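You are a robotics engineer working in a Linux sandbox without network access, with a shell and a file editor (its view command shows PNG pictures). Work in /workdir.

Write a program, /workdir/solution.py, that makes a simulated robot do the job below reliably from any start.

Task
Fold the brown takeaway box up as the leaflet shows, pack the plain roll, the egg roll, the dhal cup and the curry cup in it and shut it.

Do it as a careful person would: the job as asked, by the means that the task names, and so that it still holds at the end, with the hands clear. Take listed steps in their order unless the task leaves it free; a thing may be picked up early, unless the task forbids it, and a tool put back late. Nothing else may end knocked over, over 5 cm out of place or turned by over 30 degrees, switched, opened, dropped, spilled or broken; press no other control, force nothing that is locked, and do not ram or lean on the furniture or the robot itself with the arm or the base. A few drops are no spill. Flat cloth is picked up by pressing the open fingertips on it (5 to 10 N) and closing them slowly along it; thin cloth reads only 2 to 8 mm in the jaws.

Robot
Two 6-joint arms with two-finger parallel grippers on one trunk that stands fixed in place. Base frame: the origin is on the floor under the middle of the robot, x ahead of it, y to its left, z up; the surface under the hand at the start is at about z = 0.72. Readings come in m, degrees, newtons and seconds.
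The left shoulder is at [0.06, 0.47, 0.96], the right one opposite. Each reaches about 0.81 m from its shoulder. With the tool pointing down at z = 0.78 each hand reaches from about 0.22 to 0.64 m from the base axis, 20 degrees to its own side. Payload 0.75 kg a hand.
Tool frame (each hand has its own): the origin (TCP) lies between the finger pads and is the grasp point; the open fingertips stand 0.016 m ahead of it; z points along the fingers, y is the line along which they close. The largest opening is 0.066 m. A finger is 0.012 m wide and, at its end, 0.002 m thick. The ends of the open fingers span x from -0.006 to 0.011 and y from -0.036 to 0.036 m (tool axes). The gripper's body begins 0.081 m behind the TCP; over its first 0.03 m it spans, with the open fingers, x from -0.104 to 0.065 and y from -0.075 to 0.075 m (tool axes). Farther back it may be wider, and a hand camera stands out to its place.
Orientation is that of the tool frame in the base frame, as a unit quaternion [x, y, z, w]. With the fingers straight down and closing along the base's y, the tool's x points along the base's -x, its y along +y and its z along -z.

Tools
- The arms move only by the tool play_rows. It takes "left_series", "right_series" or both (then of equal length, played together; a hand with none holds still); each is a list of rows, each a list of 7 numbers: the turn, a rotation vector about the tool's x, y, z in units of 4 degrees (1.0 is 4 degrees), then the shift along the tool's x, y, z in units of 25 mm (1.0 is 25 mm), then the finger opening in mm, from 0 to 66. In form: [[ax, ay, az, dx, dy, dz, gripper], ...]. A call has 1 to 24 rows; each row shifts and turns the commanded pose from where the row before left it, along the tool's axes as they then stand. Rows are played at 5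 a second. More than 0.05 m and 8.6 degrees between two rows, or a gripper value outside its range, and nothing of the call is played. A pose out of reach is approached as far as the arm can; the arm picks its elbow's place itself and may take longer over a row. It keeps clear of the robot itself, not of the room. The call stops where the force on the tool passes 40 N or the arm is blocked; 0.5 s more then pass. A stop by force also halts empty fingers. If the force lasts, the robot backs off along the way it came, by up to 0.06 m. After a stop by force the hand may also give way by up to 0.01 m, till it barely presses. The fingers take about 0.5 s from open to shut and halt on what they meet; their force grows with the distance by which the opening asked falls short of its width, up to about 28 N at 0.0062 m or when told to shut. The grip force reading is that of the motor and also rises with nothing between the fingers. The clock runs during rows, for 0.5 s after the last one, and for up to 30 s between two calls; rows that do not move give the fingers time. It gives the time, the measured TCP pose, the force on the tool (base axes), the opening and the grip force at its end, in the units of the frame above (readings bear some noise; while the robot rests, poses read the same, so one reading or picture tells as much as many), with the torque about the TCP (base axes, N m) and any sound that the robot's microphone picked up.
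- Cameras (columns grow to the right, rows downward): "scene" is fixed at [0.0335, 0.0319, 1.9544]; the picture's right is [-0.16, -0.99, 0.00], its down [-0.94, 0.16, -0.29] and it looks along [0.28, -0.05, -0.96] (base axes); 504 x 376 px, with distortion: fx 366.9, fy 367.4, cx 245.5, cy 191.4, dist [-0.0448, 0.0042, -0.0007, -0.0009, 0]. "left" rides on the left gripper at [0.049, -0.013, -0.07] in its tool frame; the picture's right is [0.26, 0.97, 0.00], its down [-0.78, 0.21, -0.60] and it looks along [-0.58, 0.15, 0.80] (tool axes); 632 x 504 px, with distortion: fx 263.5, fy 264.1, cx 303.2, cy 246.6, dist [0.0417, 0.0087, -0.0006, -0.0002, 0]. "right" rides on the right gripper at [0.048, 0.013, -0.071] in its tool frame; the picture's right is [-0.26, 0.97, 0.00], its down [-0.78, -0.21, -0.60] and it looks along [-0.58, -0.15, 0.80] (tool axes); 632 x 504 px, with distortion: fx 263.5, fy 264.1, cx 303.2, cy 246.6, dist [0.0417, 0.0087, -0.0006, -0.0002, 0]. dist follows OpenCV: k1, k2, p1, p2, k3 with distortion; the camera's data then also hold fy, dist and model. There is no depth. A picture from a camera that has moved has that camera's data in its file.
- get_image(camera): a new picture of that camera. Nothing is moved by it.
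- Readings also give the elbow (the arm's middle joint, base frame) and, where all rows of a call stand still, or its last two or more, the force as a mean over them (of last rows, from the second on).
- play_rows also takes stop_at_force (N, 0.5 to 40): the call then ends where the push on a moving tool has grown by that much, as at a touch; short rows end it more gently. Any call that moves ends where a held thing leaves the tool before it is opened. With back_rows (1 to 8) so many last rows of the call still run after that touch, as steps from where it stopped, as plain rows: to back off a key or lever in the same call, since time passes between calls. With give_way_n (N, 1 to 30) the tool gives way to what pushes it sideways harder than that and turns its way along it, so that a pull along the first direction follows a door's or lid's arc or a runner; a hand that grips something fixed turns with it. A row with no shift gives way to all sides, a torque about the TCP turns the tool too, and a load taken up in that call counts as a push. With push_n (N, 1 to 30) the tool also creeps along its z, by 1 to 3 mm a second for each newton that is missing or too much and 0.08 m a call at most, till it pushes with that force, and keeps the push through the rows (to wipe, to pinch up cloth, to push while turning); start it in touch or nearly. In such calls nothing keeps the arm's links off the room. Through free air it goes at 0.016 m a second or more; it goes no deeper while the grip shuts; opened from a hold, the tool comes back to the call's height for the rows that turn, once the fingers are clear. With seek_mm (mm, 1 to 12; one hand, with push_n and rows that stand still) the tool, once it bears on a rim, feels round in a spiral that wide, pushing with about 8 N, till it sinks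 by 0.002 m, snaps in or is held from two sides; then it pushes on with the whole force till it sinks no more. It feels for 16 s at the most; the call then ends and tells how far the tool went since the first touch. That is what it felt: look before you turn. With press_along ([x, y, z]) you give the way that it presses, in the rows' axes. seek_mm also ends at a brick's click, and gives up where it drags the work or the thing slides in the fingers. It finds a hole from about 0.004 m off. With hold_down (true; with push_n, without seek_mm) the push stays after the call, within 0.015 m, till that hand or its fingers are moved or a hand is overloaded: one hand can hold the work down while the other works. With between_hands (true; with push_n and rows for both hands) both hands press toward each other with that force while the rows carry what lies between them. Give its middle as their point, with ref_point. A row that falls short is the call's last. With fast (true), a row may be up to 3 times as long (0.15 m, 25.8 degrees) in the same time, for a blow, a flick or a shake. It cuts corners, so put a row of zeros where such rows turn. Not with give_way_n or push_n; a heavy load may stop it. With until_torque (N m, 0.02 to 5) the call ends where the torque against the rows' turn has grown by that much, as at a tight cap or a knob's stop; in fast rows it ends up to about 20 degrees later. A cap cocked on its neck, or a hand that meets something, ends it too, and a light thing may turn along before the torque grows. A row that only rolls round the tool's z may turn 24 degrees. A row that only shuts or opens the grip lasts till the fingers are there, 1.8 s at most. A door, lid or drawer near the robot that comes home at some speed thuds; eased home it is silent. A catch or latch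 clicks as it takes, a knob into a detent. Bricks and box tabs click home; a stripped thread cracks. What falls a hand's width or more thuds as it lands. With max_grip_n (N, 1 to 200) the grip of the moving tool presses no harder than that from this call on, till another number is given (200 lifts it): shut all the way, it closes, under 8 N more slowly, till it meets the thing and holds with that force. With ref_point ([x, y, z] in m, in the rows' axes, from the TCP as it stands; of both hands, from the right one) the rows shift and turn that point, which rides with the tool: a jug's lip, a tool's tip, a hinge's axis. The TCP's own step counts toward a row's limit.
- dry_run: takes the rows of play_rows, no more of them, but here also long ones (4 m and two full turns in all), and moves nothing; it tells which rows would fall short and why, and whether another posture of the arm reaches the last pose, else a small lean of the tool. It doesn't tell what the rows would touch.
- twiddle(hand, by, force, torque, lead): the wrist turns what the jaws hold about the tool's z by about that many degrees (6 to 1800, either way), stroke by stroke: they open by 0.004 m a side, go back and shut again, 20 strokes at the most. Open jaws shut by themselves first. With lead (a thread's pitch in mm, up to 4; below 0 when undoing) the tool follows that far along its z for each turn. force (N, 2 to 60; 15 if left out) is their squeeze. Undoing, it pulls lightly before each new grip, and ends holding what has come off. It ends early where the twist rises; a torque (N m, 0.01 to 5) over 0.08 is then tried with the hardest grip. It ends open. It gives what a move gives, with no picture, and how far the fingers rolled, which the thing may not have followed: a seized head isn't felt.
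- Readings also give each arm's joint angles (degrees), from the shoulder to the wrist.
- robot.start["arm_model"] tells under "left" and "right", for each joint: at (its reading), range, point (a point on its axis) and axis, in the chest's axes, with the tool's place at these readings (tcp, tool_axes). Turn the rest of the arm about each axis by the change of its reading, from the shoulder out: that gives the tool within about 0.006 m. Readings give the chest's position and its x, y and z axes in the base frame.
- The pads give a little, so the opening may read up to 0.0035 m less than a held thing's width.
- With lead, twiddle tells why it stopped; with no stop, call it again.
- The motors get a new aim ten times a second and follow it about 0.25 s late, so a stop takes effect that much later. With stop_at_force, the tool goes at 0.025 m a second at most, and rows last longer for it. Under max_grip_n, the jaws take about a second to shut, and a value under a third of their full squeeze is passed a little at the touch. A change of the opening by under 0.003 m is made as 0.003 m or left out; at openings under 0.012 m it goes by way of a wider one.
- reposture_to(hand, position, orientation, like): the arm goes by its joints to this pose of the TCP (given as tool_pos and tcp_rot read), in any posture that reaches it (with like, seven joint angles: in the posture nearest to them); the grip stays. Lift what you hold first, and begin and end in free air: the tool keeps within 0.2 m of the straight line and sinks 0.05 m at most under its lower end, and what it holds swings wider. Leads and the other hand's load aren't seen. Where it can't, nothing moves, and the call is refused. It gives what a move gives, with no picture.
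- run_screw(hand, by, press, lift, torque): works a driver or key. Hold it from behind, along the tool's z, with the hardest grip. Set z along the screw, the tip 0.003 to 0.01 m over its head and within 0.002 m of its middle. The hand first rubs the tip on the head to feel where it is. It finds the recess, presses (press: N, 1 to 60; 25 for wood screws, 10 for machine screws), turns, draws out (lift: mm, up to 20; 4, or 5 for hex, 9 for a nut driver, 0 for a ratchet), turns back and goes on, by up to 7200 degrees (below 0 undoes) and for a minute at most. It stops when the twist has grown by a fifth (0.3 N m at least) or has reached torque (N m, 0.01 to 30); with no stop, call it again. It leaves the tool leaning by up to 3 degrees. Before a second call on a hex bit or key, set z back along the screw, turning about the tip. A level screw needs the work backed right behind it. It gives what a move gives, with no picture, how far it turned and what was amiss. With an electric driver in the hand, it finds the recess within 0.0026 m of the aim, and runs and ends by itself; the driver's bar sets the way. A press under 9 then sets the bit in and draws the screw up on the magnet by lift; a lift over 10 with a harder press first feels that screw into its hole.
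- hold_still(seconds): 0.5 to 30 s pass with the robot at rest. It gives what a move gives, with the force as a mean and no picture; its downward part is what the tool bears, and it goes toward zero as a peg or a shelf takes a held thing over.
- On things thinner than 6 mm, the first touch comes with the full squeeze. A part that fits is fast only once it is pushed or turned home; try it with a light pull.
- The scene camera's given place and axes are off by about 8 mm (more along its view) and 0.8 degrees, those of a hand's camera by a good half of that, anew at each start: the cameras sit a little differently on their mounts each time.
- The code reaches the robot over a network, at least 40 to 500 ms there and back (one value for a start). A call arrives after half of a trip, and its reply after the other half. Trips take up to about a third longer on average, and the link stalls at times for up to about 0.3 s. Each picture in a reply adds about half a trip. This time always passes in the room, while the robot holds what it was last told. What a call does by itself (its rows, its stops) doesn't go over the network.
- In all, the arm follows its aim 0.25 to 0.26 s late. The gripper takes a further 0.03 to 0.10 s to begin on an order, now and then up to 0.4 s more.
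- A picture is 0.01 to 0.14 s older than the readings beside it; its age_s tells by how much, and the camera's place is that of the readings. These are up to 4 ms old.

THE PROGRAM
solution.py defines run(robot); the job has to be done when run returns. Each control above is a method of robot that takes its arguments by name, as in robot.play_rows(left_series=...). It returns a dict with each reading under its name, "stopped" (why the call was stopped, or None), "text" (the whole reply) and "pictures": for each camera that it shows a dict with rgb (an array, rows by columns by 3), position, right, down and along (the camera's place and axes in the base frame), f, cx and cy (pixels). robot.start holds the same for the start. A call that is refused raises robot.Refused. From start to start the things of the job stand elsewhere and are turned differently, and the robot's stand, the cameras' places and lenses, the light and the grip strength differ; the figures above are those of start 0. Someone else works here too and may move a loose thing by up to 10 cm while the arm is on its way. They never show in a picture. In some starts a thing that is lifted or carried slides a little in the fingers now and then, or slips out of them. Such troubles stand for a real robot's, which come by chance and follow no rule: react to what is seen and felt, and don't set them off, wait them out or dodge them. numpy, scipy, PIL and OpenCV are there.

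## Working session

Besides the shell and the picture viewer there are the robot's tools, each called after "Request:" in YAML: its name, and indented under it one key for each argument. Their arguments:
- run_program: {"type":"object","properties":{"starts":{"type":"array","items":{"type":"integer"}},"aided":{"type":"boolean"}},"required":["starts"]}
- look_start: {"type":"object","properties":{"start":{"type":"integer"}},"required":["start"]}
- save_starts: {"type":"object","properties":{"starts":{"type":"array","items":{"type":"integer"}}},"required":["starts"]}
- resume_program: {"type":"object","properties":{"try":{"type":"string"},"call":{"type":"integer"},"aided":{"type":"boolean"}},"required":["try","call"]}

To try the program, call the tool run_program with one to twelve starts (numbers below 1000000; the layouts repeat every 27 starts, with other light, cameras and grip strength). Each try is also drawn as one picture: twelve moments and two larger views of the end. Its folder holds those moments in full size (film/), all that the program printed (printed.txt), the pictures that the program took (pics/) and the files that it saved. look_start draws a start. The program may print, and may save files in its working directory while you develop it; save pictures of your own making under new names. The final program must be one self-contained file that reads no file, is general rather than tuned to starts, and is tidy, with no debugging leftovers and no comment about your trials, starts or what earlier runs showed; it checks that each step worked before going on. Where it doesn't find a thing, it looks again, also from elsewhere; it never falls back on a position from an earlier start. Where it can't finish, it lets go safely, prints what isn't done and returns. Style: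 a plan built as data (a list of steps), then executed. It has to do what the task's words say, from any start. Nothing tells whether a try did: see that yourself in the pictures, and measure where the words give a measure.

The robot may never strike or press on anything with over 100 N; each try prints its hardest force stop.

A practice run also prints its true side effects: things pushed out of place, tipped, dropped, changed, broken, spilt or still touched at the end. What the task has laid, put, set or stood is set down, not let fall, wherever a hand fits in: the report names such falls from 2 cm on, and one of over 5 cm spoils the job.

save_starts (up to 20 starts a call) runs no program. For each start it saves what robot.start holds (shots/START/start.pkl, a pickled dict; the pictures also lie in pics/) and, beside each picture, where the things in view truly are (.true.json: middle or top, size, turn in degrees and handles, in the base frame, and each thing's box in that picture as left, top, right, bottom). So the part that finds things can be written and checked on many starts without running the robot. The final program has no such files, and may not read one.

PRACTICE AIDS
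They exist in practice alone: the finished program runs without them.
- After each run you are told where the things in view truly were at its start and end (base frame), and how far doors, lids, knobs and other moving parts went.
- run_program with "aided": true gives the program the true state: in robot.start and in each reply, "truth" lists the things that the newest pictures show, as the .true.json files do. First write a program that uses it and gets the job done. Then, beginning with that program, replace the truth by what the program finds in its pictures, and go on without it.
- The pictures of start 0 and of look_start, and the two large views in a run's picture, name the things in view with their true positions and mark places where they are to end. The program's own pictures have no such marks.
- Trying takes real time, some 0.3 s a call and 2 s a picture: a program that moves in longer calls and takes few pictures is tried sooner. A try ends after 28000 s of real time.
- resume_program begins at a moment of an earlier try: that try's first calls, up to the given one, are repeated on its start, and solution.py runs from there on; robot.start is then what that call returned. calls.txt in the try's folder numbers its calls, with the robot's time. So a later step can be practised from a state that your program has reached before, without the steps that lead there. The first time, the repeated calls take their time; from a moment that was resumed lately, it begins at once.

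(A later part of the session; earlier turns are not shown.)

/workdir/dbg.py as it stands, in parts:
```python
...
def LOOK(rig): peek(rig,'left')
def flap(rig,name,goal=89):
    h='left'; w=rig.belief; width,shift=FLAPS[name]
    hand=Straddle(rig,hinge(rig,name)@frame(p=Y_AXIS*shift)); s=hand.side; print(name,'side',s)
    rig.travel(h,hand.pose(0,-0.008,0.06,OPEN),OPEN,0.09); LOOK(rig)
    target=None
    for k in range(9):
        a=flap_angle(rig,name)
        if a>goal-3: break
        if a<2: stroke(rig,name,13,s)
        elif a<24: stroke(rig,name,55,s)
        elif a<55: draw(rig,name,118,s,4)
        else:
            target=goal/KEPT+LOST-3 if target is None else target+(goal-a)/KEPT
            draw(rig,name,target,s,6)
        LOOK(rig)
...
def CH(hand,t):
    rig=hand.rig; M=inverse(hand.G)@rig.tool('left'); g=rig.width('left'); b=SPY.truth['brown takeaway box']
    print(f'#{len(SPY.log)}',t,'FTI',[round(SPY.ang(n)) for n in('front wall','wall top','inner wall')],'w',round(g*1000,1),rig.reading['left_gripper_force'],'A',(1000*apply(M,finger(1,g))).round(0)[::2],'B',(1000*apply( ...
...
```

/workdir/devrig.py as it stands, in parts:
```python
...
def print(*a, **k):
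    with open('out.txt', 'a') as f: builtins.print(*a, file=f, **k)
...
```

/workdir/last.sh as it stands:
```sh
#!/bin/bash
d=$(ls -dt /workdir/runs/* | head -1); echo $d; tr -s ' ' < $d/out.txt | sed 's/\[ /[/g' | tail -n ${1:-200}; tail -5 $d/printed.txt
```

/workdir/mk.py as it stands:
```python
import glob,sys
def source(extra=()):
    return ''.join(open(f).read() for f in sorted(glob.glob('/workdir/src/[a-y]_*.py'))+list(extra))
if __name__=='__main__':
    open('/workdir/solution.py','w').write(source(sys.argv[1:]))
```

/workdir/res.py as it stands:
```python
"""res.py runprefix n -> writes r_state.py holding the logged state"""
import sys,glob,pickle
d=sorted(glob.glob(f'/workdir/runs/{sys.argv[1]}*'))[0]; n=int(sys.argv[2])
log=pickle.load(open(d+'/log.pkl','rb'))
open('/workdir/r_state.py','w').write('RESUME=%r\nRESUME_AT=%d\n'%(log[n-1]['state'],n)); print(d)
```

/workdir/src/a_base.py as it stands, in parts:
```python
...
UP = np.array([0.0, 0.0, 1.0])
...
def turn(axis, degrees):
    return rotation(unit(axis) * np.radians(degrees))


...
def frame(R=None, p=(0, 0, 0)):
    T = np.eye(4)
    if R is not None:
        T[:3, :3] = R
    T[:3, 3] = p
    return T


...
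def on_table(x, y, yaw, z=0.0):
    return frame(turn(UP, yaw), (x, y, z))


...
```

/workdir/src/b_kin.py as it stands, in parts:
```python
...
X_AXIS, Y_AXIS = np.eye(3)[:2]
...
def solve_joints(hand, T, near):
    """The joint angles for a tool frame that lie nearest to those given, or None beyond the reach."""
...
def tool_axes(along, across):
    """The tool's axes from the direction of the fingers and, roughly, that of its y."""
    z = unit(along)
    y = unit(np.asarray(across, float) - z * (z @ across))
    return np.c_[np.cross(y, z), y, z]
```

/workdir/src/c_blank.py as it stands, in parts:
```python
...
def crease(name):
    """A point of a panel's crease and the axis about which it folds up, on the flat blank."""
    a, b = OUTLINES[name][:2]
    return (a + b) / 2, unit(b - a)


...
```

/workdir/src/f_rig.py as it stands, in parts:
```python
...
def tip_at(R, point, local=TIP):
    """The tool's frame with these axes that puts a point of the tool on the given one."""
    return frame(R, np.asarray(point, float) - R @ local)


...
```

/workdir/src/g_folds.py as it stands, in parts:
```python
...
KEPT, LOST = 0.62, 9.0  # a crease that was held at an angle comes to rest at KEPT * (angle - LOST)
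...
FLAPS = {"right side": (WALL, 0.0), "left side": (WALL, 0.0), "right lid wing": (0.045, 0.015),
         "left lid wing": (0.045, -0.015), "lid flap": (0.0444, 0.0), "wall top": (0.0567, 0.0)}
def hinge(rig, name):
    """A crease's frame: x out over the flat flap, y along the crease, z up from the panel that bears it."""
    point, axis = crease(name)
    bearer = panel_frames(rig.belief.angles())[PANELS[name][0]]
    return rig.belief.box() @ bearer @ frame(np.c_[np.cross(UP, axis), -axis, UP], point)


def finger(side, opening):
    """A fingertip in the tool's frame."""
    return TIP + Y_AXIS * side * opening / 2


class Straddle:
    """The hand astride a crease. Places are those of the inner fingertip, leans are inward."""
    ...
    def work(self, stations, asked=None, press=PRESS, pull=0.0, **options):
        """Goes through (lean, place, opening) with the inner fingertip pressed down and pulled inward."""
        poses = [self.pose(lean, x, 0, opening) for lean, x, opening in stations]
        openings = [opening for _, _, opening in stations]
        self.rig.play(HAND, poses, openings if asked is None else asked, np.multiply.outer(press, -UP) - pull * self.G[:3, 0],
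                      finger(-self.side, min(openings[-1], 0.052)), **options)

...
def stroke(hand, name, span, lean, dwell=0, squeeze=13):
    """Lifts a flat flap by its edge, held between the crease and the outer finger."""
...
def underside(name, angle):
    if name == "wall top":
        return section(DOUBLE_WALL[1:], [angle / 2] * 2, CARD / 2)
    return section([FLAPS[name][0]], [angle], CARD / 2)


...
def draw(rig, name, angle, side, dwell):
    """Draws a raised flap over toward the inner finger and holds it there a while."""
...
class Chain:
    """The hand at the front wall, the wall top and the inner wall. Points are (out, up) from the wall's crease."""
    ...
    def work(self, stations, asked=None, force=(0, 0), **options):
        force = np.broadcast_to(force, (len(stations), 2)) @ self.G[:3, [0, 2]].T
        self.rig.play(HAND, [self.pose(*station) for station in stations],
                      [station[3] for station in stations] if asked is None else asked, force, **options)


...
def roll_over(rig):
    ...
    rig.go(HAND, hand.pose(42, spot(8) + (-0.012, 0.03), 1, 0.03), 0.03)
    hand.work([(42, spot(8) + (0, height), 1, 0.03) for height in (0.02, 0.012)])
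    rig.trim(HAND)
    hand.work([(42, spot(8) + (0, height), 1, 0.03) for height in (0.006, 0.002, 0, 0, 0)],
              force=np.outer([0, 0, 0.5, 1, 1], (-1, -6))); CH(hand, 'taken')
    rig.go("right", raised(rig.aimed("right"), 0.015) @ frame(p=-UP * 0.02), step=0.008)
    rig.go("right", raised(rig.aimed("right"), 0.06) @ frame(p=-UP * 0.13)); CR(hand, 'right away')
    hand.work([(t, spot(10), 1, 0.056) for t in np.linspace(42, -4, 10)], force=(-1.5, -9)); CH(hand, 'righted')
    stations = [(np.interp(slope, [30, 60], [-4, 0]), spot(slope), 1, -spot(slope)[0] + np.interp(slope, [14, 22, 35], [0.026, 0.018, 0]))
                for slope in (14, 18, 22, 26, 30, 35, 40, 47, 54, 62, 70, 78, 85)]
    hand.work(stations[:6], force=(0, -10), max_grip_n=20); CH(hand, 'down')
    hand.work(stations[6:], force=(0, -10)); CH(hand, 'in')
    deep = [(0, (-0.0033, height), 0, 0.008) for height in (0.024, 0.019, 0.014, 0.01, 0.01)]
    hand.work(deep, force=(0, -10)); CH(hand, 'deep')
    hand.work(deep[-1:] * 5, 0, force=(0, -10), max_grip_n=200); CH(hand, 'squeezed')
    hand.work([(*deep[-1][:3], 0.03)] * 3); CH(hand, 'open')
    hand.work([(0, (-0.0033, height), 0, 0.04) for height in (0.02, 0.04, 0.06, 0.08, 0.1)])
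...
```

```bash
cd /workdir; cat > t16.py <<'EOF'
def test(rig):
    hand = Chain(rig, 0.03)
    CH(hand, 'start')
    def st(g, z, lean=0): return (lean, (0.001, z / 1000), -1, g / 1000)
    hand.work([(-3, (-0.044, 0.044), 1, 0.053), (-2, (-0.048, 0.042), 1, 0.051), st(51, 41), st(51, 41)], force=(0, -6), max_grip_n=200); CH(hand, 'near edge')
    hand.work([st(48, 35), st(45, 30), st(41.5, 25, 2), st(38, 21, 4)], force=(0, -4)); CH(hand, '38')
    hand.work([st(34.5, 18, 5), st(31, 16, 6), st(29, 14, 6), st(29, 12, 6), st(29, 11, 6)], force=(0, -2)); CH(hand, '28')
    hand.work([st(25, 11, 6), st(21, 11, 5), st(18, 11, 4)], [0.024, 0.018, 0.012]); CH(hand, '18')
    hand.work([st(15, 11, 2), st(14, 11, 0), st(13, 11, -2)], 0); CH(hand, 'squeezed')
    hand.work([st(12, 11, -4), st(11, 11, -6), st(10, 11, -8)], 0); CH(hand, 'rolled')
    hand.work([st(9.7, 11, t) for t in (-5, -2, 1, 4)], 0); CH(hand, 'back')
    hand.work([st(9.7, z) for z in (9, 6, 3, 3)], 0, force=(0, -22)); CH(hand, 'pressed')
    hand.work([st(9.7, 5)] * 3, 0.014); CH(hand, 'open')
    hand.work([st(9.7, 8)] * 3, 0.03); CH(hand, 'open')
    hand.work([(0, (-0.01, 0.02), 0, 0.06)] * 3); CH(hand, 'open')
    hand.work([(0, (-0.01, height), 0, 0.066) for height in (0.03, 0.045, 0.06, 0.08, 0.1)])
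    LOOK(rig)
EOF
python3 res.py 048 205; python3 mk.py devrig.py r_state.py dbg.py t16.py
```

```text
/workdir/runs/048_start17
```

Request:
resume_program:
  try: "runs/048_start17"
  call: 205
  aided: true

```text
start 17: the program ran to its end; ended at 447 s after 13 calls; force stops 0; side effects: none; picture: runs/052_start17/film.png
truly, at the start (base frame, m): brown takeaway box middle [0.417, 0.207, 0.721], turned -3.0 degrees; plain roll middle [0.489, -0.044, 0.733], turned -88.0 degrees; brown takeaway box inside top [0.417, 0.209, 0.723], turned -3.0 degrees; egg roll middle [0.553, -0.154, 0.733], turned -91.0 degrees; dhal cup middle [0.33, -0.102, 0.734], turned 67.0 degrees; curry cup middle [0.422, -0.109, 0.734], turned -92.0 degrees; brown takeaway box front wall middle [0.413, 0.099, 0.721], turned to -0.0 degrees (shut 90.0, open 0.0); brown takeaway box wall top middle [0.411, 0.069, 0.721], turned to -0.0 degrees (shut 90.0, open 0.0); brown takeaway box left side middle [0.294, 0.213, 0.721], turned to -0.0 degrees (shut 90.0, open 0.0); brown takeaway box left front ear middle [0.29, 0.105, 0.721], turned to -0.0 degrees (shut 90.0, open 0.0); brown takeaway box inner wall middle [0.41, 0.04, 0.721], turned to -0.0 degrees (shut 90.0, open 0.0); brown takeaway box back wall middle [0.422, 0.316, 0.721], turned to -0.0 degrees (shut 90.0, open 0.0); brown takeaway box right side middle [0.54, 0.202, 0.721], turned to 0.0 degrees (shut 90.0, open 0.0); brown takeaway box right front ear middle [0.536, 0.095, 0.721], turned to -0.0 degrees (shut 90.0, open 0.0); brown takeaway box left back ear middle [0.299, 0.32, 0.721], turned to 0.0 degrees (shut 90.0, open 0.0); brown takeaway box right back ear middle [0.545, 0.31, 0.721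], turned to 0.0 degrees (shut 90.0, open 0.0)
truly, at the end (base frame, m): brown takeaway box middle [0.422, 0.201, 0.722], turned -1.0 degrees; plain roll middle [0.489, -0.044, 0.733], turned -88.0 degrees; brown takeaway box inside top [0.422, 0.203, 0.723], turned -1.0 degrees; egg roll middle [0.553, -0.154, 0.733], turned -91.0 degrees; dhal cup middle [0.33, -0.102, 0.734], turned 67.0 degrees; curry cup middle [0.422, -0.109, 0.734], turned -92.0 degrees; brown takeaway box wall top middle [0.421, 0.123, 0.775], turned to 79.5 degrees (shut 90.0, open 0.0); brown takeaway box inner wall middle [0.421, 0.127, 0.75], turned to 99.6 degrees (shut 90.0, open 0.0); brown takeaway box front wall middle [0.421, 0.119, 0.748], turned to 89.6 degrees (shut 90.0, open 0.0); brown takeaway box right side middle [0.518, 0.2, 0.748], turned to 90.2 degrees (shut 90.0, open 0.0); brown takeaway box left side middle [0.325, 0.202, 0.748], turned to 88.8 degrees (shut 90.0, open 0.0); brown takeaway box right back ear middle [0.49, 0.282, 0.748], turned to 83.2 degrees (shut 90.0, open 0.0); brown takeaway box left back ear middle [0.355, 0.283, 0.749], turned to 83.5 degrees (shut 90.0, open 0.0); brown takeaway box back wall middle [0.423, 0.309, 0.722], turned to -0.0 degrees (shut 90.0, open 0.0); brown takeaway box lid middle [0.424, 0.412, 0.721], turned to 0.0 degrees (shut 90.0, open 0.0); leaflet middle [0.77, 0.097, 0.841], turned -92.0 degrees
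truly, parts that move: brown takeaway box front wall turns from 90 (shut) to 0 (open) degrees: -0 at the start, -0 to 90.6 on the way, 89.6 at the end; brown takeaway box wall top turns from 90 (shut) to 0 (open) degrees: -0 at the start, -0 to 97.1 on the way, 79.5 at the end; brown takeaway box left side turns from 90 (shut) to 0 (open) degrees: -0 at the start, -0 to 90.3 on the way, 88.8 at the end; brown takeaway box left front ear turns from 90 (shut) to 0 (open) degrees: -0 at the start, -0 to -0 on the way, -0 at the end; brown takeaway box inner wall turns from 90 (shut) to 0 (open) degrees: -0 at the start, -0 to 109.6 on the way, 99.6 at the end; brown takeaway box back wall turns from 90 (shut) to 0 (open) degrees: -0 at the start, -1.5 to 0.2 on the way, -0 at the end; brown takeaway box right side turns from 90 (shut) to 0 (open) degrees: 0 at the start, 0 to 90.3 on the way, 90.2 at the end; brown takeaway box right front ear turns from 90 (shut) to 0 (open) degrees: -0 at the start, -0 to -0 on the way, -0 at the end
```

```bash
cd /workdir; ./last.sh
```

```text
/workdir/runs/052_start17
#205 start FTI [90, 67, 43] w 56.6 0.4 A [-39. 46.] B [17. 41.] F [-6. 5.] FW=90 IW=43 LBE=84 LFE=94? LS=87 RBE=84 RFE=93? RS=87 WT=67 box=421,196,-1
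#206 near edge FTI [91, 72, 42] w 52.7 0.4 A [-50. 38.] B [3. 38.] F [6. 0.] WT=72 box=421,197,-1
#207 38 FTI [90, 96, 47] w 36.6 4.1 A [-35. 20.] B [1. 22.] F [4. 4.] IW=47 LS=90 RS=90 WT=96 box=422,200,-1
#208 28 FTI [90, 97, 60] w 29.2 1.0 A [-27. 10.] B [2. 14.] F [-3. 6.] IW=60 box=423,199,-1
#209 18 FTI [90, 70, 104] w 13.8 14.7 A [-16. 11.] B [-2. 12.] F [-6. 4.] IW=104 WT=70 box=423,202,-1
#210 squeezed FTI [90, 70, 110] w 8.5 18.3 A [-11. 12.] B [-2. 12.] F [-6. 3.] IW=110 LS=88 box=423,202,-1,t1
#211 rolled FTI [90, 70, 110] w 8.5 18.8 A [-9. 13.] B [-1. 12.] F [-6. 2.] box=423,202,-1,t7
#212 back FTI [90, 76, 104] w 8.7 19.8 A [-9. 12.] B [-1. 12.] F [6. -2.] IW=104 WT=76 box=422,200,-1
 >> #213 None ['heard: click, click']
#213 pressed FTI [90, 80, 100] w 8.3 33.1 A [-12. 8.] B [-4. 8.] F [-11. 28.] IW=100 WT=80 box=421,203,-1
#214 open FTI [90, 80, 100] w 14.3 0.0 A [-11. 7.] B [3. 7.] F [2. -2.] box=422,201,-1
#215 open FTI [90, 80, 100] w 30.1 0.0 A [-20. 8.] B [10. 8.] F [1. -3.] box=422,201,-1
#216 open FTI [90, 80, 100] w 60.3 0.0 A [-42. 17.] B [18. 17.] F [6. -3.] box=422,201,-1
#218 look left m 0.86 [0.4228 0.198 ] -0.6 RFE=85(93) LFE=89(94) LLW=3(0) | TRUE box=422,201,-1
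```

```bash
cd /workdir
python3 - <<'EOF'
s=open('/workdir/src/g_folds.py').read()
i=s.index("    stations = [(np.interp(slope, [30, 60]")
s=s[:i]+'''
    def astride(*stations):
        return [(lean, (0.001, height / 1000), -1, opening / 1000) for opening, height, lean in stations]

    hand.work([(-3, (-0.04, 0.046), 1, 0.053), (-2, (-0.044, 0.042), 1, 0.05)] + astride((47, 37, 0), (44, 31, 0), (41, 25, 2), (38, 21, 4)),
              force=(0, -5), max_grip_n=200); CH(hand, 'down')
    hand.work(astride((34.5, 18, 5), (31, 16, 6), (29, 14, 6), (29, 12, 6), (29, 10, 6)), force=(0, -2)); CH(hand, 'deep')
    hand.work(astride((25, 10, 6), (21, 10, 5), (18, 10, 4), (14, 10, 2), (11, 10, 0), (9, 10, -1)), [0.024, 0.018, 0.012, 0, 0, 0]); CH(hand, 'squeezed')
    hand.work(astride((9, 9, 2), (9, 7, 5), (9, 4, 5), (9, 3, 5)), 0, force=np.outer([4, 12, 22, 22], (0, -1))); CH(hand, 'pressed')
    hand.work(astride((9, 6, 2), (9, 8, 0), (9, 8, 0)), [0, 0.03, 0.03]); CH(hand, 'open')
    hand.work([(0, (-0.0033, height), 0, 0.04) for height in (0.02, 0.04, 0.06, 0.08, 0.1)])
    LOOK(rig)
'''
open('/workdir/src/g_folds.py','w').write(s)
s=open('/workdir/dbg.py').read()
s=s.replace("stroke(rig,name,13,s)","stroke(Straddle(rig,hinge(rig,name)@frame(p=Y_AXIS*shift),s),name,underside(name,a)[-1,0],13)").replace("stroke(rig,name,55,s)","stroke(Straddle(rig,hinge(rig,name)@frame(p=Y_AXIS*shift),s),name,underside(name,a)[-1,0],55)")
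s=s.replace("elif a<55: draw(rig,name,118,s,4)","elif a<55: draw(rig,name,min(118,goal/KEPT+LOST+2),s,4)")
open('/workdir/dbg.py','w').write(s)
EOF
cat > t17.py <<'EOF'
def test(rig):
    flap(rig,'right lid wing',94)
    flap(rig,'left lid wing',94)
    flap(rig,'lid flap',56)
EOF
python3 res.py 052 218; python3 mk.py devrig.py r_state.py dbg.py t17.py
```

```text
/workdir/runs/052_start17
```

Request:
resume_program:
  try: "runs/052_start17"
  call: 218
  aided: true

```text
start 17: the program ran to its end; ended at 468 s after 12 calls; force stops 0; side effects: order box lid is still touched; order box right dust is still touched; picture: runs/053_start17/film.png
truly, at the start (base frame, m): brown takeaway box middle [0.417, 0.207, 0.721], turned -3.0 degrees; plain roll middle [0.489, -0.044, 0.733], turned -88.0 degrees; brown takeaway box inside top [0.417, 0.209, 0.723], turned -3.0 degrees; egg roll middle [0.553, -0.154, 0.733], turned -91.0 degrees; dhal cup middle [0.33, -0.102, 0.734], turned 67.0 degrees; curry cup middle [0.422, -0.109, 0.734], turned -92.0 degrees; brown takeaway box front wall middle [0.413, 0.099, 0.721], turned to -0.0 degrees (shut 90.0, open 0.0); brown takeaway box wall top middle [0.411, 0.069, 0.721], turned to -0.0 degrees (shut 90.0, open 0.0); brown takeaway box left side middle [0.294, 0.213, 0.721], turned to -0.0 degrees (shut 90.0, open 0.0); brown takeaway box left front ear middle [0.29, 0.105, 0.721], turned to -0.0 degrees (shut 90.0, open 0.0); brown takeaway box inner wall middle [0.41, 0.04, 0.721], turned to -0.0 degrees (shut 90.0, open 0.0); brown takeaway box back wall middle [0.422, 0.316, 0.721], turned to -0.0 degrees (shut 90.0, open 0.0); brown takeaway box right side middle [0.54, 0.202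, 0.721], turned to 0.0 degrees (shut 90.0, open 0.0); brown takeaway box right front ear middle [0.536, 0.095, 0.721], turned to -0.0 degrees (shut 90.0, open 0.0); brown takeaway box left back ear middle [0.299, 0.32, 0.721], turned to 0.0 degrees (shut 90.0, open 0.0); brown takeaway box right back ear middle [0.545, 0.31, 0.721], turned to 0.0 degrees (shut 90.0, open 0.0)
truly, at the end (base frame, m): brown takeaway box middle [0.42, 0.2, 0.722], turned 0.0 degrees; plain roll middle [0.489, -0.044, 0.733], turned -88.0 degrees; brown takeaway box inside top [0.42, 0.202, 0.723], turned 0.0 degrees; egg roll middle [0.553, -0.154, 0.733], turned -91.0 degrees; dhal cup middle [0.33, -0.102, 0.734], turned 67.0 degrees; curry cup middle [0.422, -0.109, 0.734], turned -92.0 degrees; brown takeaway box right lid wing middle [0.533, 0.415, 0.723], turned to 3.0 degrees (shut 90.0, open 0.0); brown takeaway box lid middle [0.421, 0.412, 0.721], turned to 0.0 degrees (shut 90.0, open 0.0); brown takeaway box lid flap middle [0.421, 0.51, 0.722], turned to 0.2 degrees (shut 90.0, open 0.0); brown takeaway box right back ear middle [0.487, 0.282, 0.748], turned to 83.2 degrees (shut 90.0, open 0.0); brown takeaway box back wall middle [0.42, 0.309, 0.722], turned to -0.0 degrees (shut 90.0, open 0.0); brown takeaway box wall top middle [0.419, 0.122, 0.775], turned to 79.5 degrees (shut 90.0, open 0.0); brown takeaway box right side middle [0.516, 0.2, 0.748], turned to 90.2 degrees (shut 90.0, open 0.0); brown takeaway box left lid wing middle [0.308, 0.416, 0.722], turned to 0.1 degrees (shut 90.0, open 0.0); brown takeaway box left back ear middle [0.352, 0.282, 0.749], turned to 83.5 degrees (shut 90.0, open 0.0); brown takeaway box front wall middle [0.419, 0.119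, 0.748], turned to 89.6 degrees (shut 90.0, open 0.0)
truly, parts that move: brown takeaway box front wall turns from 90 (shut) to 0 (open) degrees: -0 at the start, -0 to 90.6 on the way, 89.6 at the end; brown takeaway box wall top turns from 90 (shut) to 0 (open) degrees: -0 at the start, -0 to 97.1 on the way, 79.5 at the end; brown takeaway box left side turns from 90 (shut) to 0 (open) degrees: -0 at the start, -0 to 90.3 on the way, 88.8 at the end; brown takeaway box left front ear turns from 90 (shut) to 0 (open) degrees: -0 at the start, -0 to -0 on the way, -0 at the end; brown takeaway box inner wall turns from 90 (shut) to 0 (open) degrees: -0 at the start, -0 to 109.6 on the way, 99.6 at the end; brown takeaway box back wall turns from 90 (shut) to 0 (open) degrees: -0 at the start, -1.5 to 0.2 on the way, -0 at the end; brown takeaway box right side turns from 90 (shut) to 0 (open) degrees: 0 at the start, 0 to 90.3 on the way, 90.2 at the end; brown takeaway box right front ear turns from 90 (shut) to 0 (open) degrees: -0 at the start, -0 to -0 on the way, -0 at the end
```

```bash
cd /workdir; ./last.sh
```

```text
/workdir/runs/053_start17
right lid wing side 1
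#220 look left m 0.90 [0.4208 0.2007] -1.6 RFE=85(93) LFE=89(94) LLW=3(0) | TRUE FW=90 IW=100? LBE=84 LFE=94? LS=89? RBE=83 RFE=93? RS=90 WT=80 box=422,201,-1
#222 press ang 0.1 w 58.9 2.8 A [-4.2 -1. 4.5] B [54.7 -1. 2.3] Fxz [-5. 33.]
#223 closed ang 0.1 w 48.3 12.0 A [-4. -1.5 5.2] B [44.3 -1.6 3.1] Fxz [4. 21.]
#224 13 ang 16.6 w 47.6 12.6 A [-6.2 -2. 5. ] B [40.3 -2. 15.2] Fxz [11. 20.]
#225 back ang 3.0 w 65.8 0.7 A [-9.1 -1.6 4.7] B [56.7 -1.3 3.4] Fxz [-7. 30.]
#227 look left m 0.94 [0.4183 0.1992] -1.3 RFE=85(93) LFE=89(94) LLW=3(0) | TRUE RLW=3 box=420,200,0
#229 press ang 3.0 w 58.9 2.6 A [-4.1 1.1 5.2] B [54.8 1.3 3.3] Fxz [-6. 32.]
#230 closed ang 3.0 w 48.3 12.0 A [-4.2 0.4 6. ] B [44.1 0.5 4. ] Fxz [4. 21.]
Traceback (most recent call last):
 File "solution.py", line 1055, in run
 try: test(rig)
 ~~~~^^^^^
 File "solution.py", line 1102, in test
 flap(rig,'right lid wing',94)
 ~~~~^^^^^^^^^^^^^^^^^^^^^^^^^
 File "solution.py", line 1084, in flap
 elif a<24: stroke(Straddle(rig,hinge(rig,name)@frame(p=Y_AXIS*shift),s),name,underside(name,a)[-1,0],55)
 ~~~~~~^^^^^^^^^^^^^^^^^^^^^^^^^^^^^^^^^^^^^^^^^^^^^^^^^^^^^^^^^^^^^^^^^^^^^^^^^^^^^^^^^^^^^^^
 File "solution.py", line 740, in stroke
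 hand.work([(t, x, held) for t in leans], span - 0.013, np.interp(leans, [15, 40], [28, 22]), pull=7); DBG(hand, name, lean)
 ~~~~~~~~~^^^^^^^^^^^^^^^^^^^^^^^^^^^^^^^^^^^^^^^^^^^^^^^^^^^^^^^^^^^^^^^^^^^^^^^^^^^^^^^^^^^^^^^^^^^
 File "solution.py", line 716, in work
 self.rig.play(HAND, poses, openings if asked is None else asked, np.multiply.outer(press, -UP) - pull * self.G[:3, 0],
 ~~~~~~~~~~~~~^^^^^^^^^^^^^^^^^^^^^^^^^^^^^^^^^^^^^^^^^^^^^^^^^^^^^^^^^^^^^^^^^^^^^^^^^^^^^^^^^^^^^^^^^^^^^^^^^^^^^^^^^
 File "solution.py", line 554, in play
 raise Trouble(f"the {hand} hand does not reach there")
<run_path>.Trouble: the left hand does not reach there
```

```bash
cd /workdir; cat /tmp/ls.py; python3 /tmp/ls.py
```

```text
import sys; sys.path.insert(0,'/workdir')
from dev import *
for i in range(27):
    t=truth(i); b=t['brown takeaway box']
    f=lambda n:'(%.2f %.2f%s)'%(*t[n]['centre'][:2],' %4d'%t[n]['yaw'] if 'roll' in n else '') if n in t else '?'
    print(i,'%.2f %.2f %3d'%(*b['centre'][:2],b['yaw']),*[f(n) for n in('plain roll','egg roll','dhal cup','curry cup')])
0 0.37 0.31   9 (0.62 0.07    6) (0.47 -0.03  -77) (0.46 0.05) (0.32 0.03)
1 0.39 0.24  34 (0.45 -0.04  -96) (0.57 -0.15  -89) (0.32 -0.04) (0.28 -0.13)
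2 0.42 0.29 -15 (0.53 0.01  -86) (0.53 -0.09  -77) (0.39 -0.04) (0.30 -0.01)
3 0.39 0.30 -34 (0.52 0.05  -90) (0.51 -0.03  -85) (0.40 0.06) (0.32 0.05)
4 0.43 0.21  36 (0.58 -0.02  -11) (0.47 -0.14  -94) (0.40 -0.04) (0.34 -0.12)
5 0.53 0.33  -7 (0.38 0.04  172) (0.60 0.06 -106) (0.47 0.05) (0.51 -0.03)
6 0.48 0.20  -4 (0.58 -0.04  -97) (0.53 -0.15  -81) (0.33 -0.11) (0.47 -0.06)
7 0.41 0.20  17 (0.56 -0.07  -88) (0.51 -0.14  101) (0.39 -0.07) (0.30 -0.10)
8 0.44 0.22  13 (0.48 -0.01  -80) (0.51 -0.09  -79) (0.30 -0.09) (0.29 -0.01)
9 0.44 0.22   4 (0.57 -0.08  -52) (0.44 -0.05 -177) (0.30 0.04) (0.29 -0.09)
10 0.48 0.18  -1 (0.59 -0.11 -108) (0.43 -0.12 -167) (0.34 -0.02) (0.35 -0.12)
11 0.50 0.26  13 (0.56 -0.01  -93) (0.42 0.02  -95) (0.30 -0.09) (0.39 -0.08)
12 0.38 0.17 -10 (0.42 -0.06   85) (0.57 -0.11   73) (0.34 -0.15) (0.45 -0.13)
13 0.49 0.26  -5 (0.57 0.01  -95) (0.62 -0.10  -90) (0.41 0.04) (0.46 -0.06)
14 0.38 0.25 -22 (0.51 0.01  -91) (0.43 -0.07   97) (0.32 -0.06) (0.63 -0.08)
15 0.38 0.24  11 (0.54 0.01 -106) (0.45 -0.10  -84) (0.33 -0.03) (0.43 -0.03)
16 0.47 0.19  18 (0.53 -0.05 -111) (0.58 -0.14  -90) (0.36 -0.05) (0.35 -0.15)
17 0.42 0.21  -3 (0.49 -0.04  -88) (0.55 -0.15  -91) (0.33 -0.10) (0.42 -0.11)
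18 0.47 0.27  16 (0.50 0.01  -98) (0.55 -0.07  -79) (0.32 -0.09) (0.35 0.04)
19 0.44 0.34  10 (0.42 0.05  -93) (0.60 0.06  -90) (0.30 -0.01) (0.29 0.09)
20 0.40 0.23  22 (0.48 0.01  -90) (0.53 -0.08  -97) (0.42 -0.10) (0.32 -0.02)
21 0.40 0.28  -1 (0.56 0.04   78) (0.57 -0.03  -89) (0.28 0.04) (0.39 -0.03)
22 0.41 0.18   3 (0.54 -0.07  -95) (0.55 -0.13  -87) (0.38 -0.05) (0.44 -0.14)
23 0.49 0.26  -9 (0.58 0.01   86) (0.59 -0.08  -81) (0.34 -0.07) (0.46 -0.06)
24 0.44 0.31 -18 (0.58 0.12  -89) (0.54 0.03 -108) (0.33 0.01) (0.40 0.03)
25 0.46 0.15  15 (0.56 -0.05  -90) (0.48 -0.16  -92) (0.36 -0.06) (0.35 -0.15)
26 0.44 0.21  -5 (0.56 -0.06  -84) (0.57 -0.14  -74) (0.29 -0.09) (0.39 -0.09)
```

```bash
cd /workdir; python3 - <<'EOF'
import cv2,numpy as np
ims=[]
for i in (1,3,5,12,19,25):
    im=cv2.imread(f'shots/{i}/pics/000_scene.png')[60:330,40:440]; im=cv2.resize(im,None,fx=1.3,fy=1.3,interpolation=cv2.INTER_CUBIC); cv2.putText(im,str(i),(4,18),0,0.6,(0,255,255),2); ims.append(im)
cv2.imwrite('v/a.png',np.vstack([np.hstack(ims[:3]),np.hstack(ims[3:])]))
EOF
```

```text
(no output)
```

View /workdir/v/a.png

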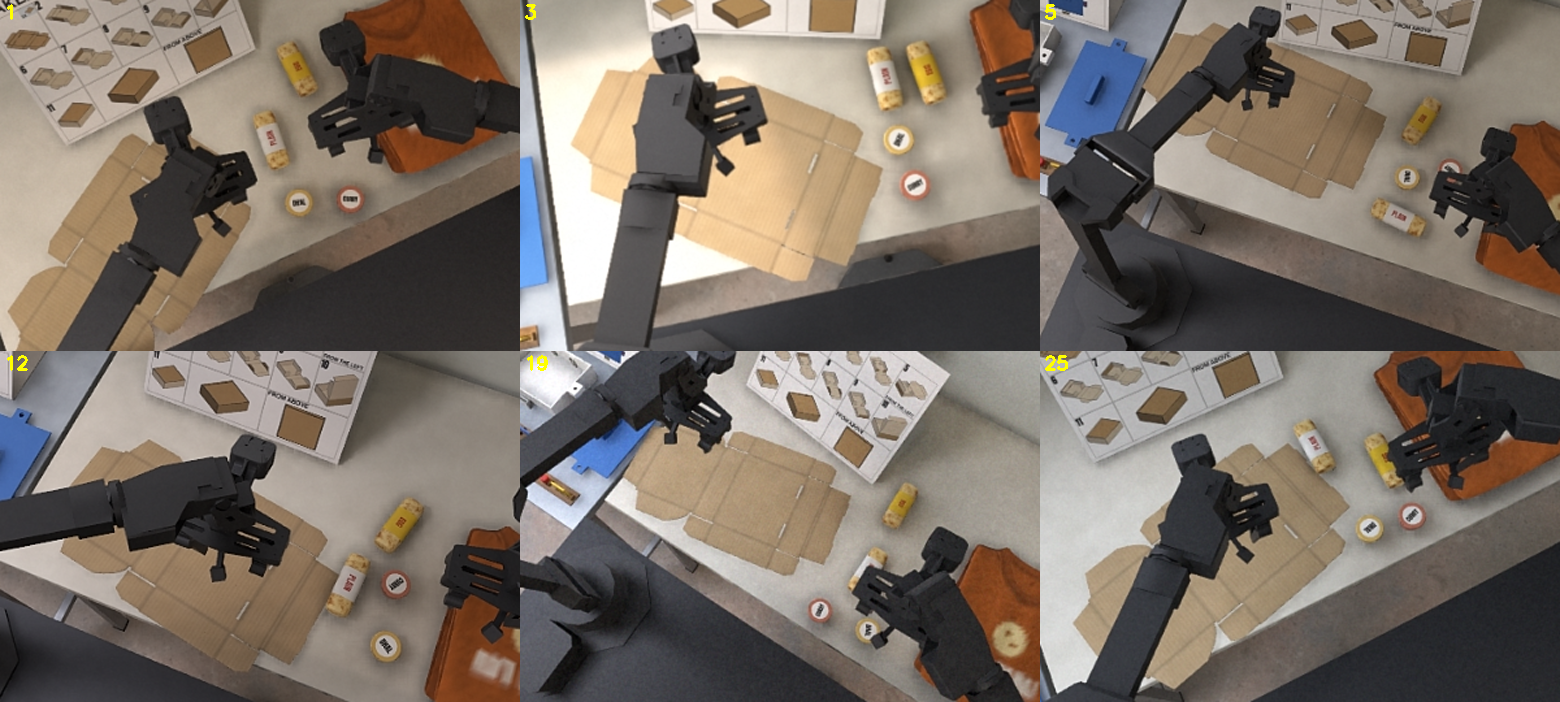

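```bash
cd /workdir; cat > /tmp/r.py <<'EOF'
import sys; sys.path.insert(0,'/workdir')
from dev import *
def G_of(name,x,y,yaw=0):
    point,axis=crease(name); return on_table(x,y,yaw,0.7215)@frame(np.c_[np.cross(UP,axis),-axis,UP],point)@frame(p=Y_AXIS*FLAPS[name][1])
for name in ('right side','left side','right lid wing','left lid wing','lid flap'):
  for x,y in ((0.40,0.2),(0.42,0.2),(0.47,0.2),(0.42,0.3),(0.47,0.3)):
    G=G_of(name,x,y); out=[]
    for side in (1,-1):
      for pitch in (0,):
        q=np.array([0,0,np.pi/2,0,np.pi/2,0]); Q=[]
        for lean in range(0,61,5):
            axes=turn(-Y_AXIS,lean)@turn(X_AXIS,pitch)@tool_axes(-UP,side*X_AXIS)
            T=G@tip_at(axes,(0,0,0.0015),finger(-side,0.05)); q1=solve_joints('left',T,q)
            if q1 is None: Q.append(np.full(6,np.nan)); continue
            q=q1; Q.append(np.degrees(q))
        Q=np.array(Q); out.append(f"s{side} q4 {Q[0,3]:.0f}..{Q[9,3]:.0f}..{Q[-2,3]:.0f} q5 {Q[0,4]:.0f}..{Q[9,4]:.0f}..{Q[-2,4]:.0f} q6 {Q[0,5]:.0f}..{Q[-2,5]:.0f} q3 {Q[0,2]:.0f}..{Q[-2,2]:.0f}")
    print(name,x,y,' | '.join(out))
EOF
python3 /tmp/r.py
```

```text
right side 0.4 0.2 s1 q4 0..96..114 q5 60..29..39 q6 59..-60 q3 66..109 | s-1 q4 0..99..116 q5 59..28..39 q6 -120..-241 q3 68..110
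right side 0.42 0.2 s1 q4 0..94..113 q5 64..27..37 q6 60..-57 q3 59..106 | s-1 q4 0..96..115 q5 63..27..37 q6 -119..-238 q3 61..107
right side 0.47 0.2 s1 q4 0..84..110 q5 79..25..33 q6 63..-48 q3 30..96 | s-1 q4 0..86..112 q5 77..24..33 q6 -117..-230 q3 33..97
right side 0.42 0.3 s1 q4 0..125..138 q5 55..24..39 q6 70..-74 q3 76..120 | s-1 q4 0..128..140 q5 55..24..39 q6 -109..-255 q3 77..121
right side 0.47 0.3 s1 q4 0..116..137 q5 65..19..33 q6 72..-68 q3 56..110 | s-1 q4 0..118..139 q5 64..19..33 q6 -107..-249 q3 58..110
left side 0.4 0.2 s1 q4 0..-24..-27 q5 30..82..93 q6 -141..-112 q3 122..82 | s-1 q4 0..-25..-27 q5 31..82..94 q6 39..67 q3 121..81
left side 0.42 0.2 s1 q4 0..-23..-26 q5 32..85..96 q6 -138..-113 q3 119..76 | s-1 q4 0..-24..-26 q5 33..85..97 q6 41..66 q3 118..75
left side 0.47 0.2 s1 q4 0..-21..-25 q5 37..93..106 q6 -133..-115 q3 110..59 | s-1 q4 0..-22..-25 q5 37..94..106 q6 46..64 q3 109..58
left side 0.42 0.3 s1 q4 0..-16..-17 q5 24..80..91 q6 -125..-103 q3 134..91 | s-1 q4 0..-17..-18 q5 24..80..92 q6 54..76 q3 133..90
left side 0.47 0.3 s1 q4 0..-14..-16 q5 29..88..100 q6 -120..-104 q3 125..76 | s-1 q4 0..-15..-17 q5 29..88..100 q6 59..75 q3 124..75
right lid wing 0.4 0.2 s1 q4 0..166..168 q5 46..28..46 q6 84..-88 q3 93..134 | s-1 q4 0..168..170 q5 46..28..47 q6 -95..-268 q3 93..135
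right lid wing 0.42 0.2 s1 q4 0..166..169 q5 49..25..43 q6 84..-87 q3 87..130 | s-1 q4 0..168..170 q5 49..25..43 q6 -95..-268 q3 87..131
right lid wing 0.47 0.2 s1 q4 0..163..168 q5 58..18..35 q6 85..-85 q3 69..120 | s-1 q4 0..165..170 q5 58..18..35 q6 -94..-266 q3 70..120
right lid wing 0.42 0.3 s1 q4 0..-165..-168 q5 49..25..43 q6 96..267 q3 86..130 | s-1 q4 0..-162..-166 q5 50..25..43 q6 -83..86 q3 86..130
right lid wing 0.47 0.3 s1 q4 0..-161..-168 q5 58..18..35 q6 96..265 q3 69..119 | s-1 q4 0..-159..-166 q5 59..18..35 q6 -84..84 q3 69..119
left lid wing 0.4 0.2 s1 q4 0..-4..-5 q5 15..75..86 q6 -100..-93 q3 147..103 | s-1 q4 0..-5..-6 q5 16..75..86 q6 78..87 q3 147..103
left lid wing 0.42 0.2 s1 q4 0..-4..-4 q5 18..78..89 q6 -100..-93 q3 143..98 | s-1 q4 0..-5..-5 q5 18..78..89 q6 79..86 q3 143..97
left lid wing 0.47 0.2 s1 q4 0..-4..-4 q5 24..85..98 q6 -98..-93 q3 133..83 | s-1 q4 0..-4..-5 q5 24..86..98 q6 81..86 q3 132..83
left lid wing 0.42 0.3 s1 q4 0..6..6 q5 18..78..89 q6 -76..-86 q3 142..97 | s-1 q4 0..5..6 q5 18..78..89 q6 102..94 q3 143..97
left lid wing 0.47 0.3 s1 q4 0..5..6 q5 25..86..98 q6 -79..-85 q3 132..82 | s-1 q4 0..5..5 q5 24..86..98 q6 100..94 q3 132..83
lid flap 0.4 0.2 s1 q4 0..52..55 q5 31..58..67 q6 7..-65 q3 121..113 | s-1 q4 0..52..55 q5 30..57..67 q6 -173..-246 q3 123..114
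lid flap 0.42 0.2 s1 q4 0..52..55 q5 33..59..68 q6 7..-62 q3 117..108 | s-1 q4 0..52..55 q5 32..59..68 q6 -173..-243 q3 119..110
lid flap 0.47 0.2 s1 q4 0..50..54 q5 40..63..72 q6 6..-55 q3 104..96 | s-1 q4 0..50..55 q5 39..62..71 q6 -174..-236 q3 106..98
lid flap 0.42 0.3 s1 q4 0..64..68 q5 36..52..61 q6 21..-63 q3 111..114 | s-1 q4 0..65..69 q5 36..51..61 q6 -158..-244 q3 113..116
lid flap 0.47 0.3 s1 q4 0..59..65 q5 43..55..64 q6 19..-54 q3 99..102 | s-1 q4 0..60..66 q5 42..55..63 q6 -161..-236 q3 101..104
```

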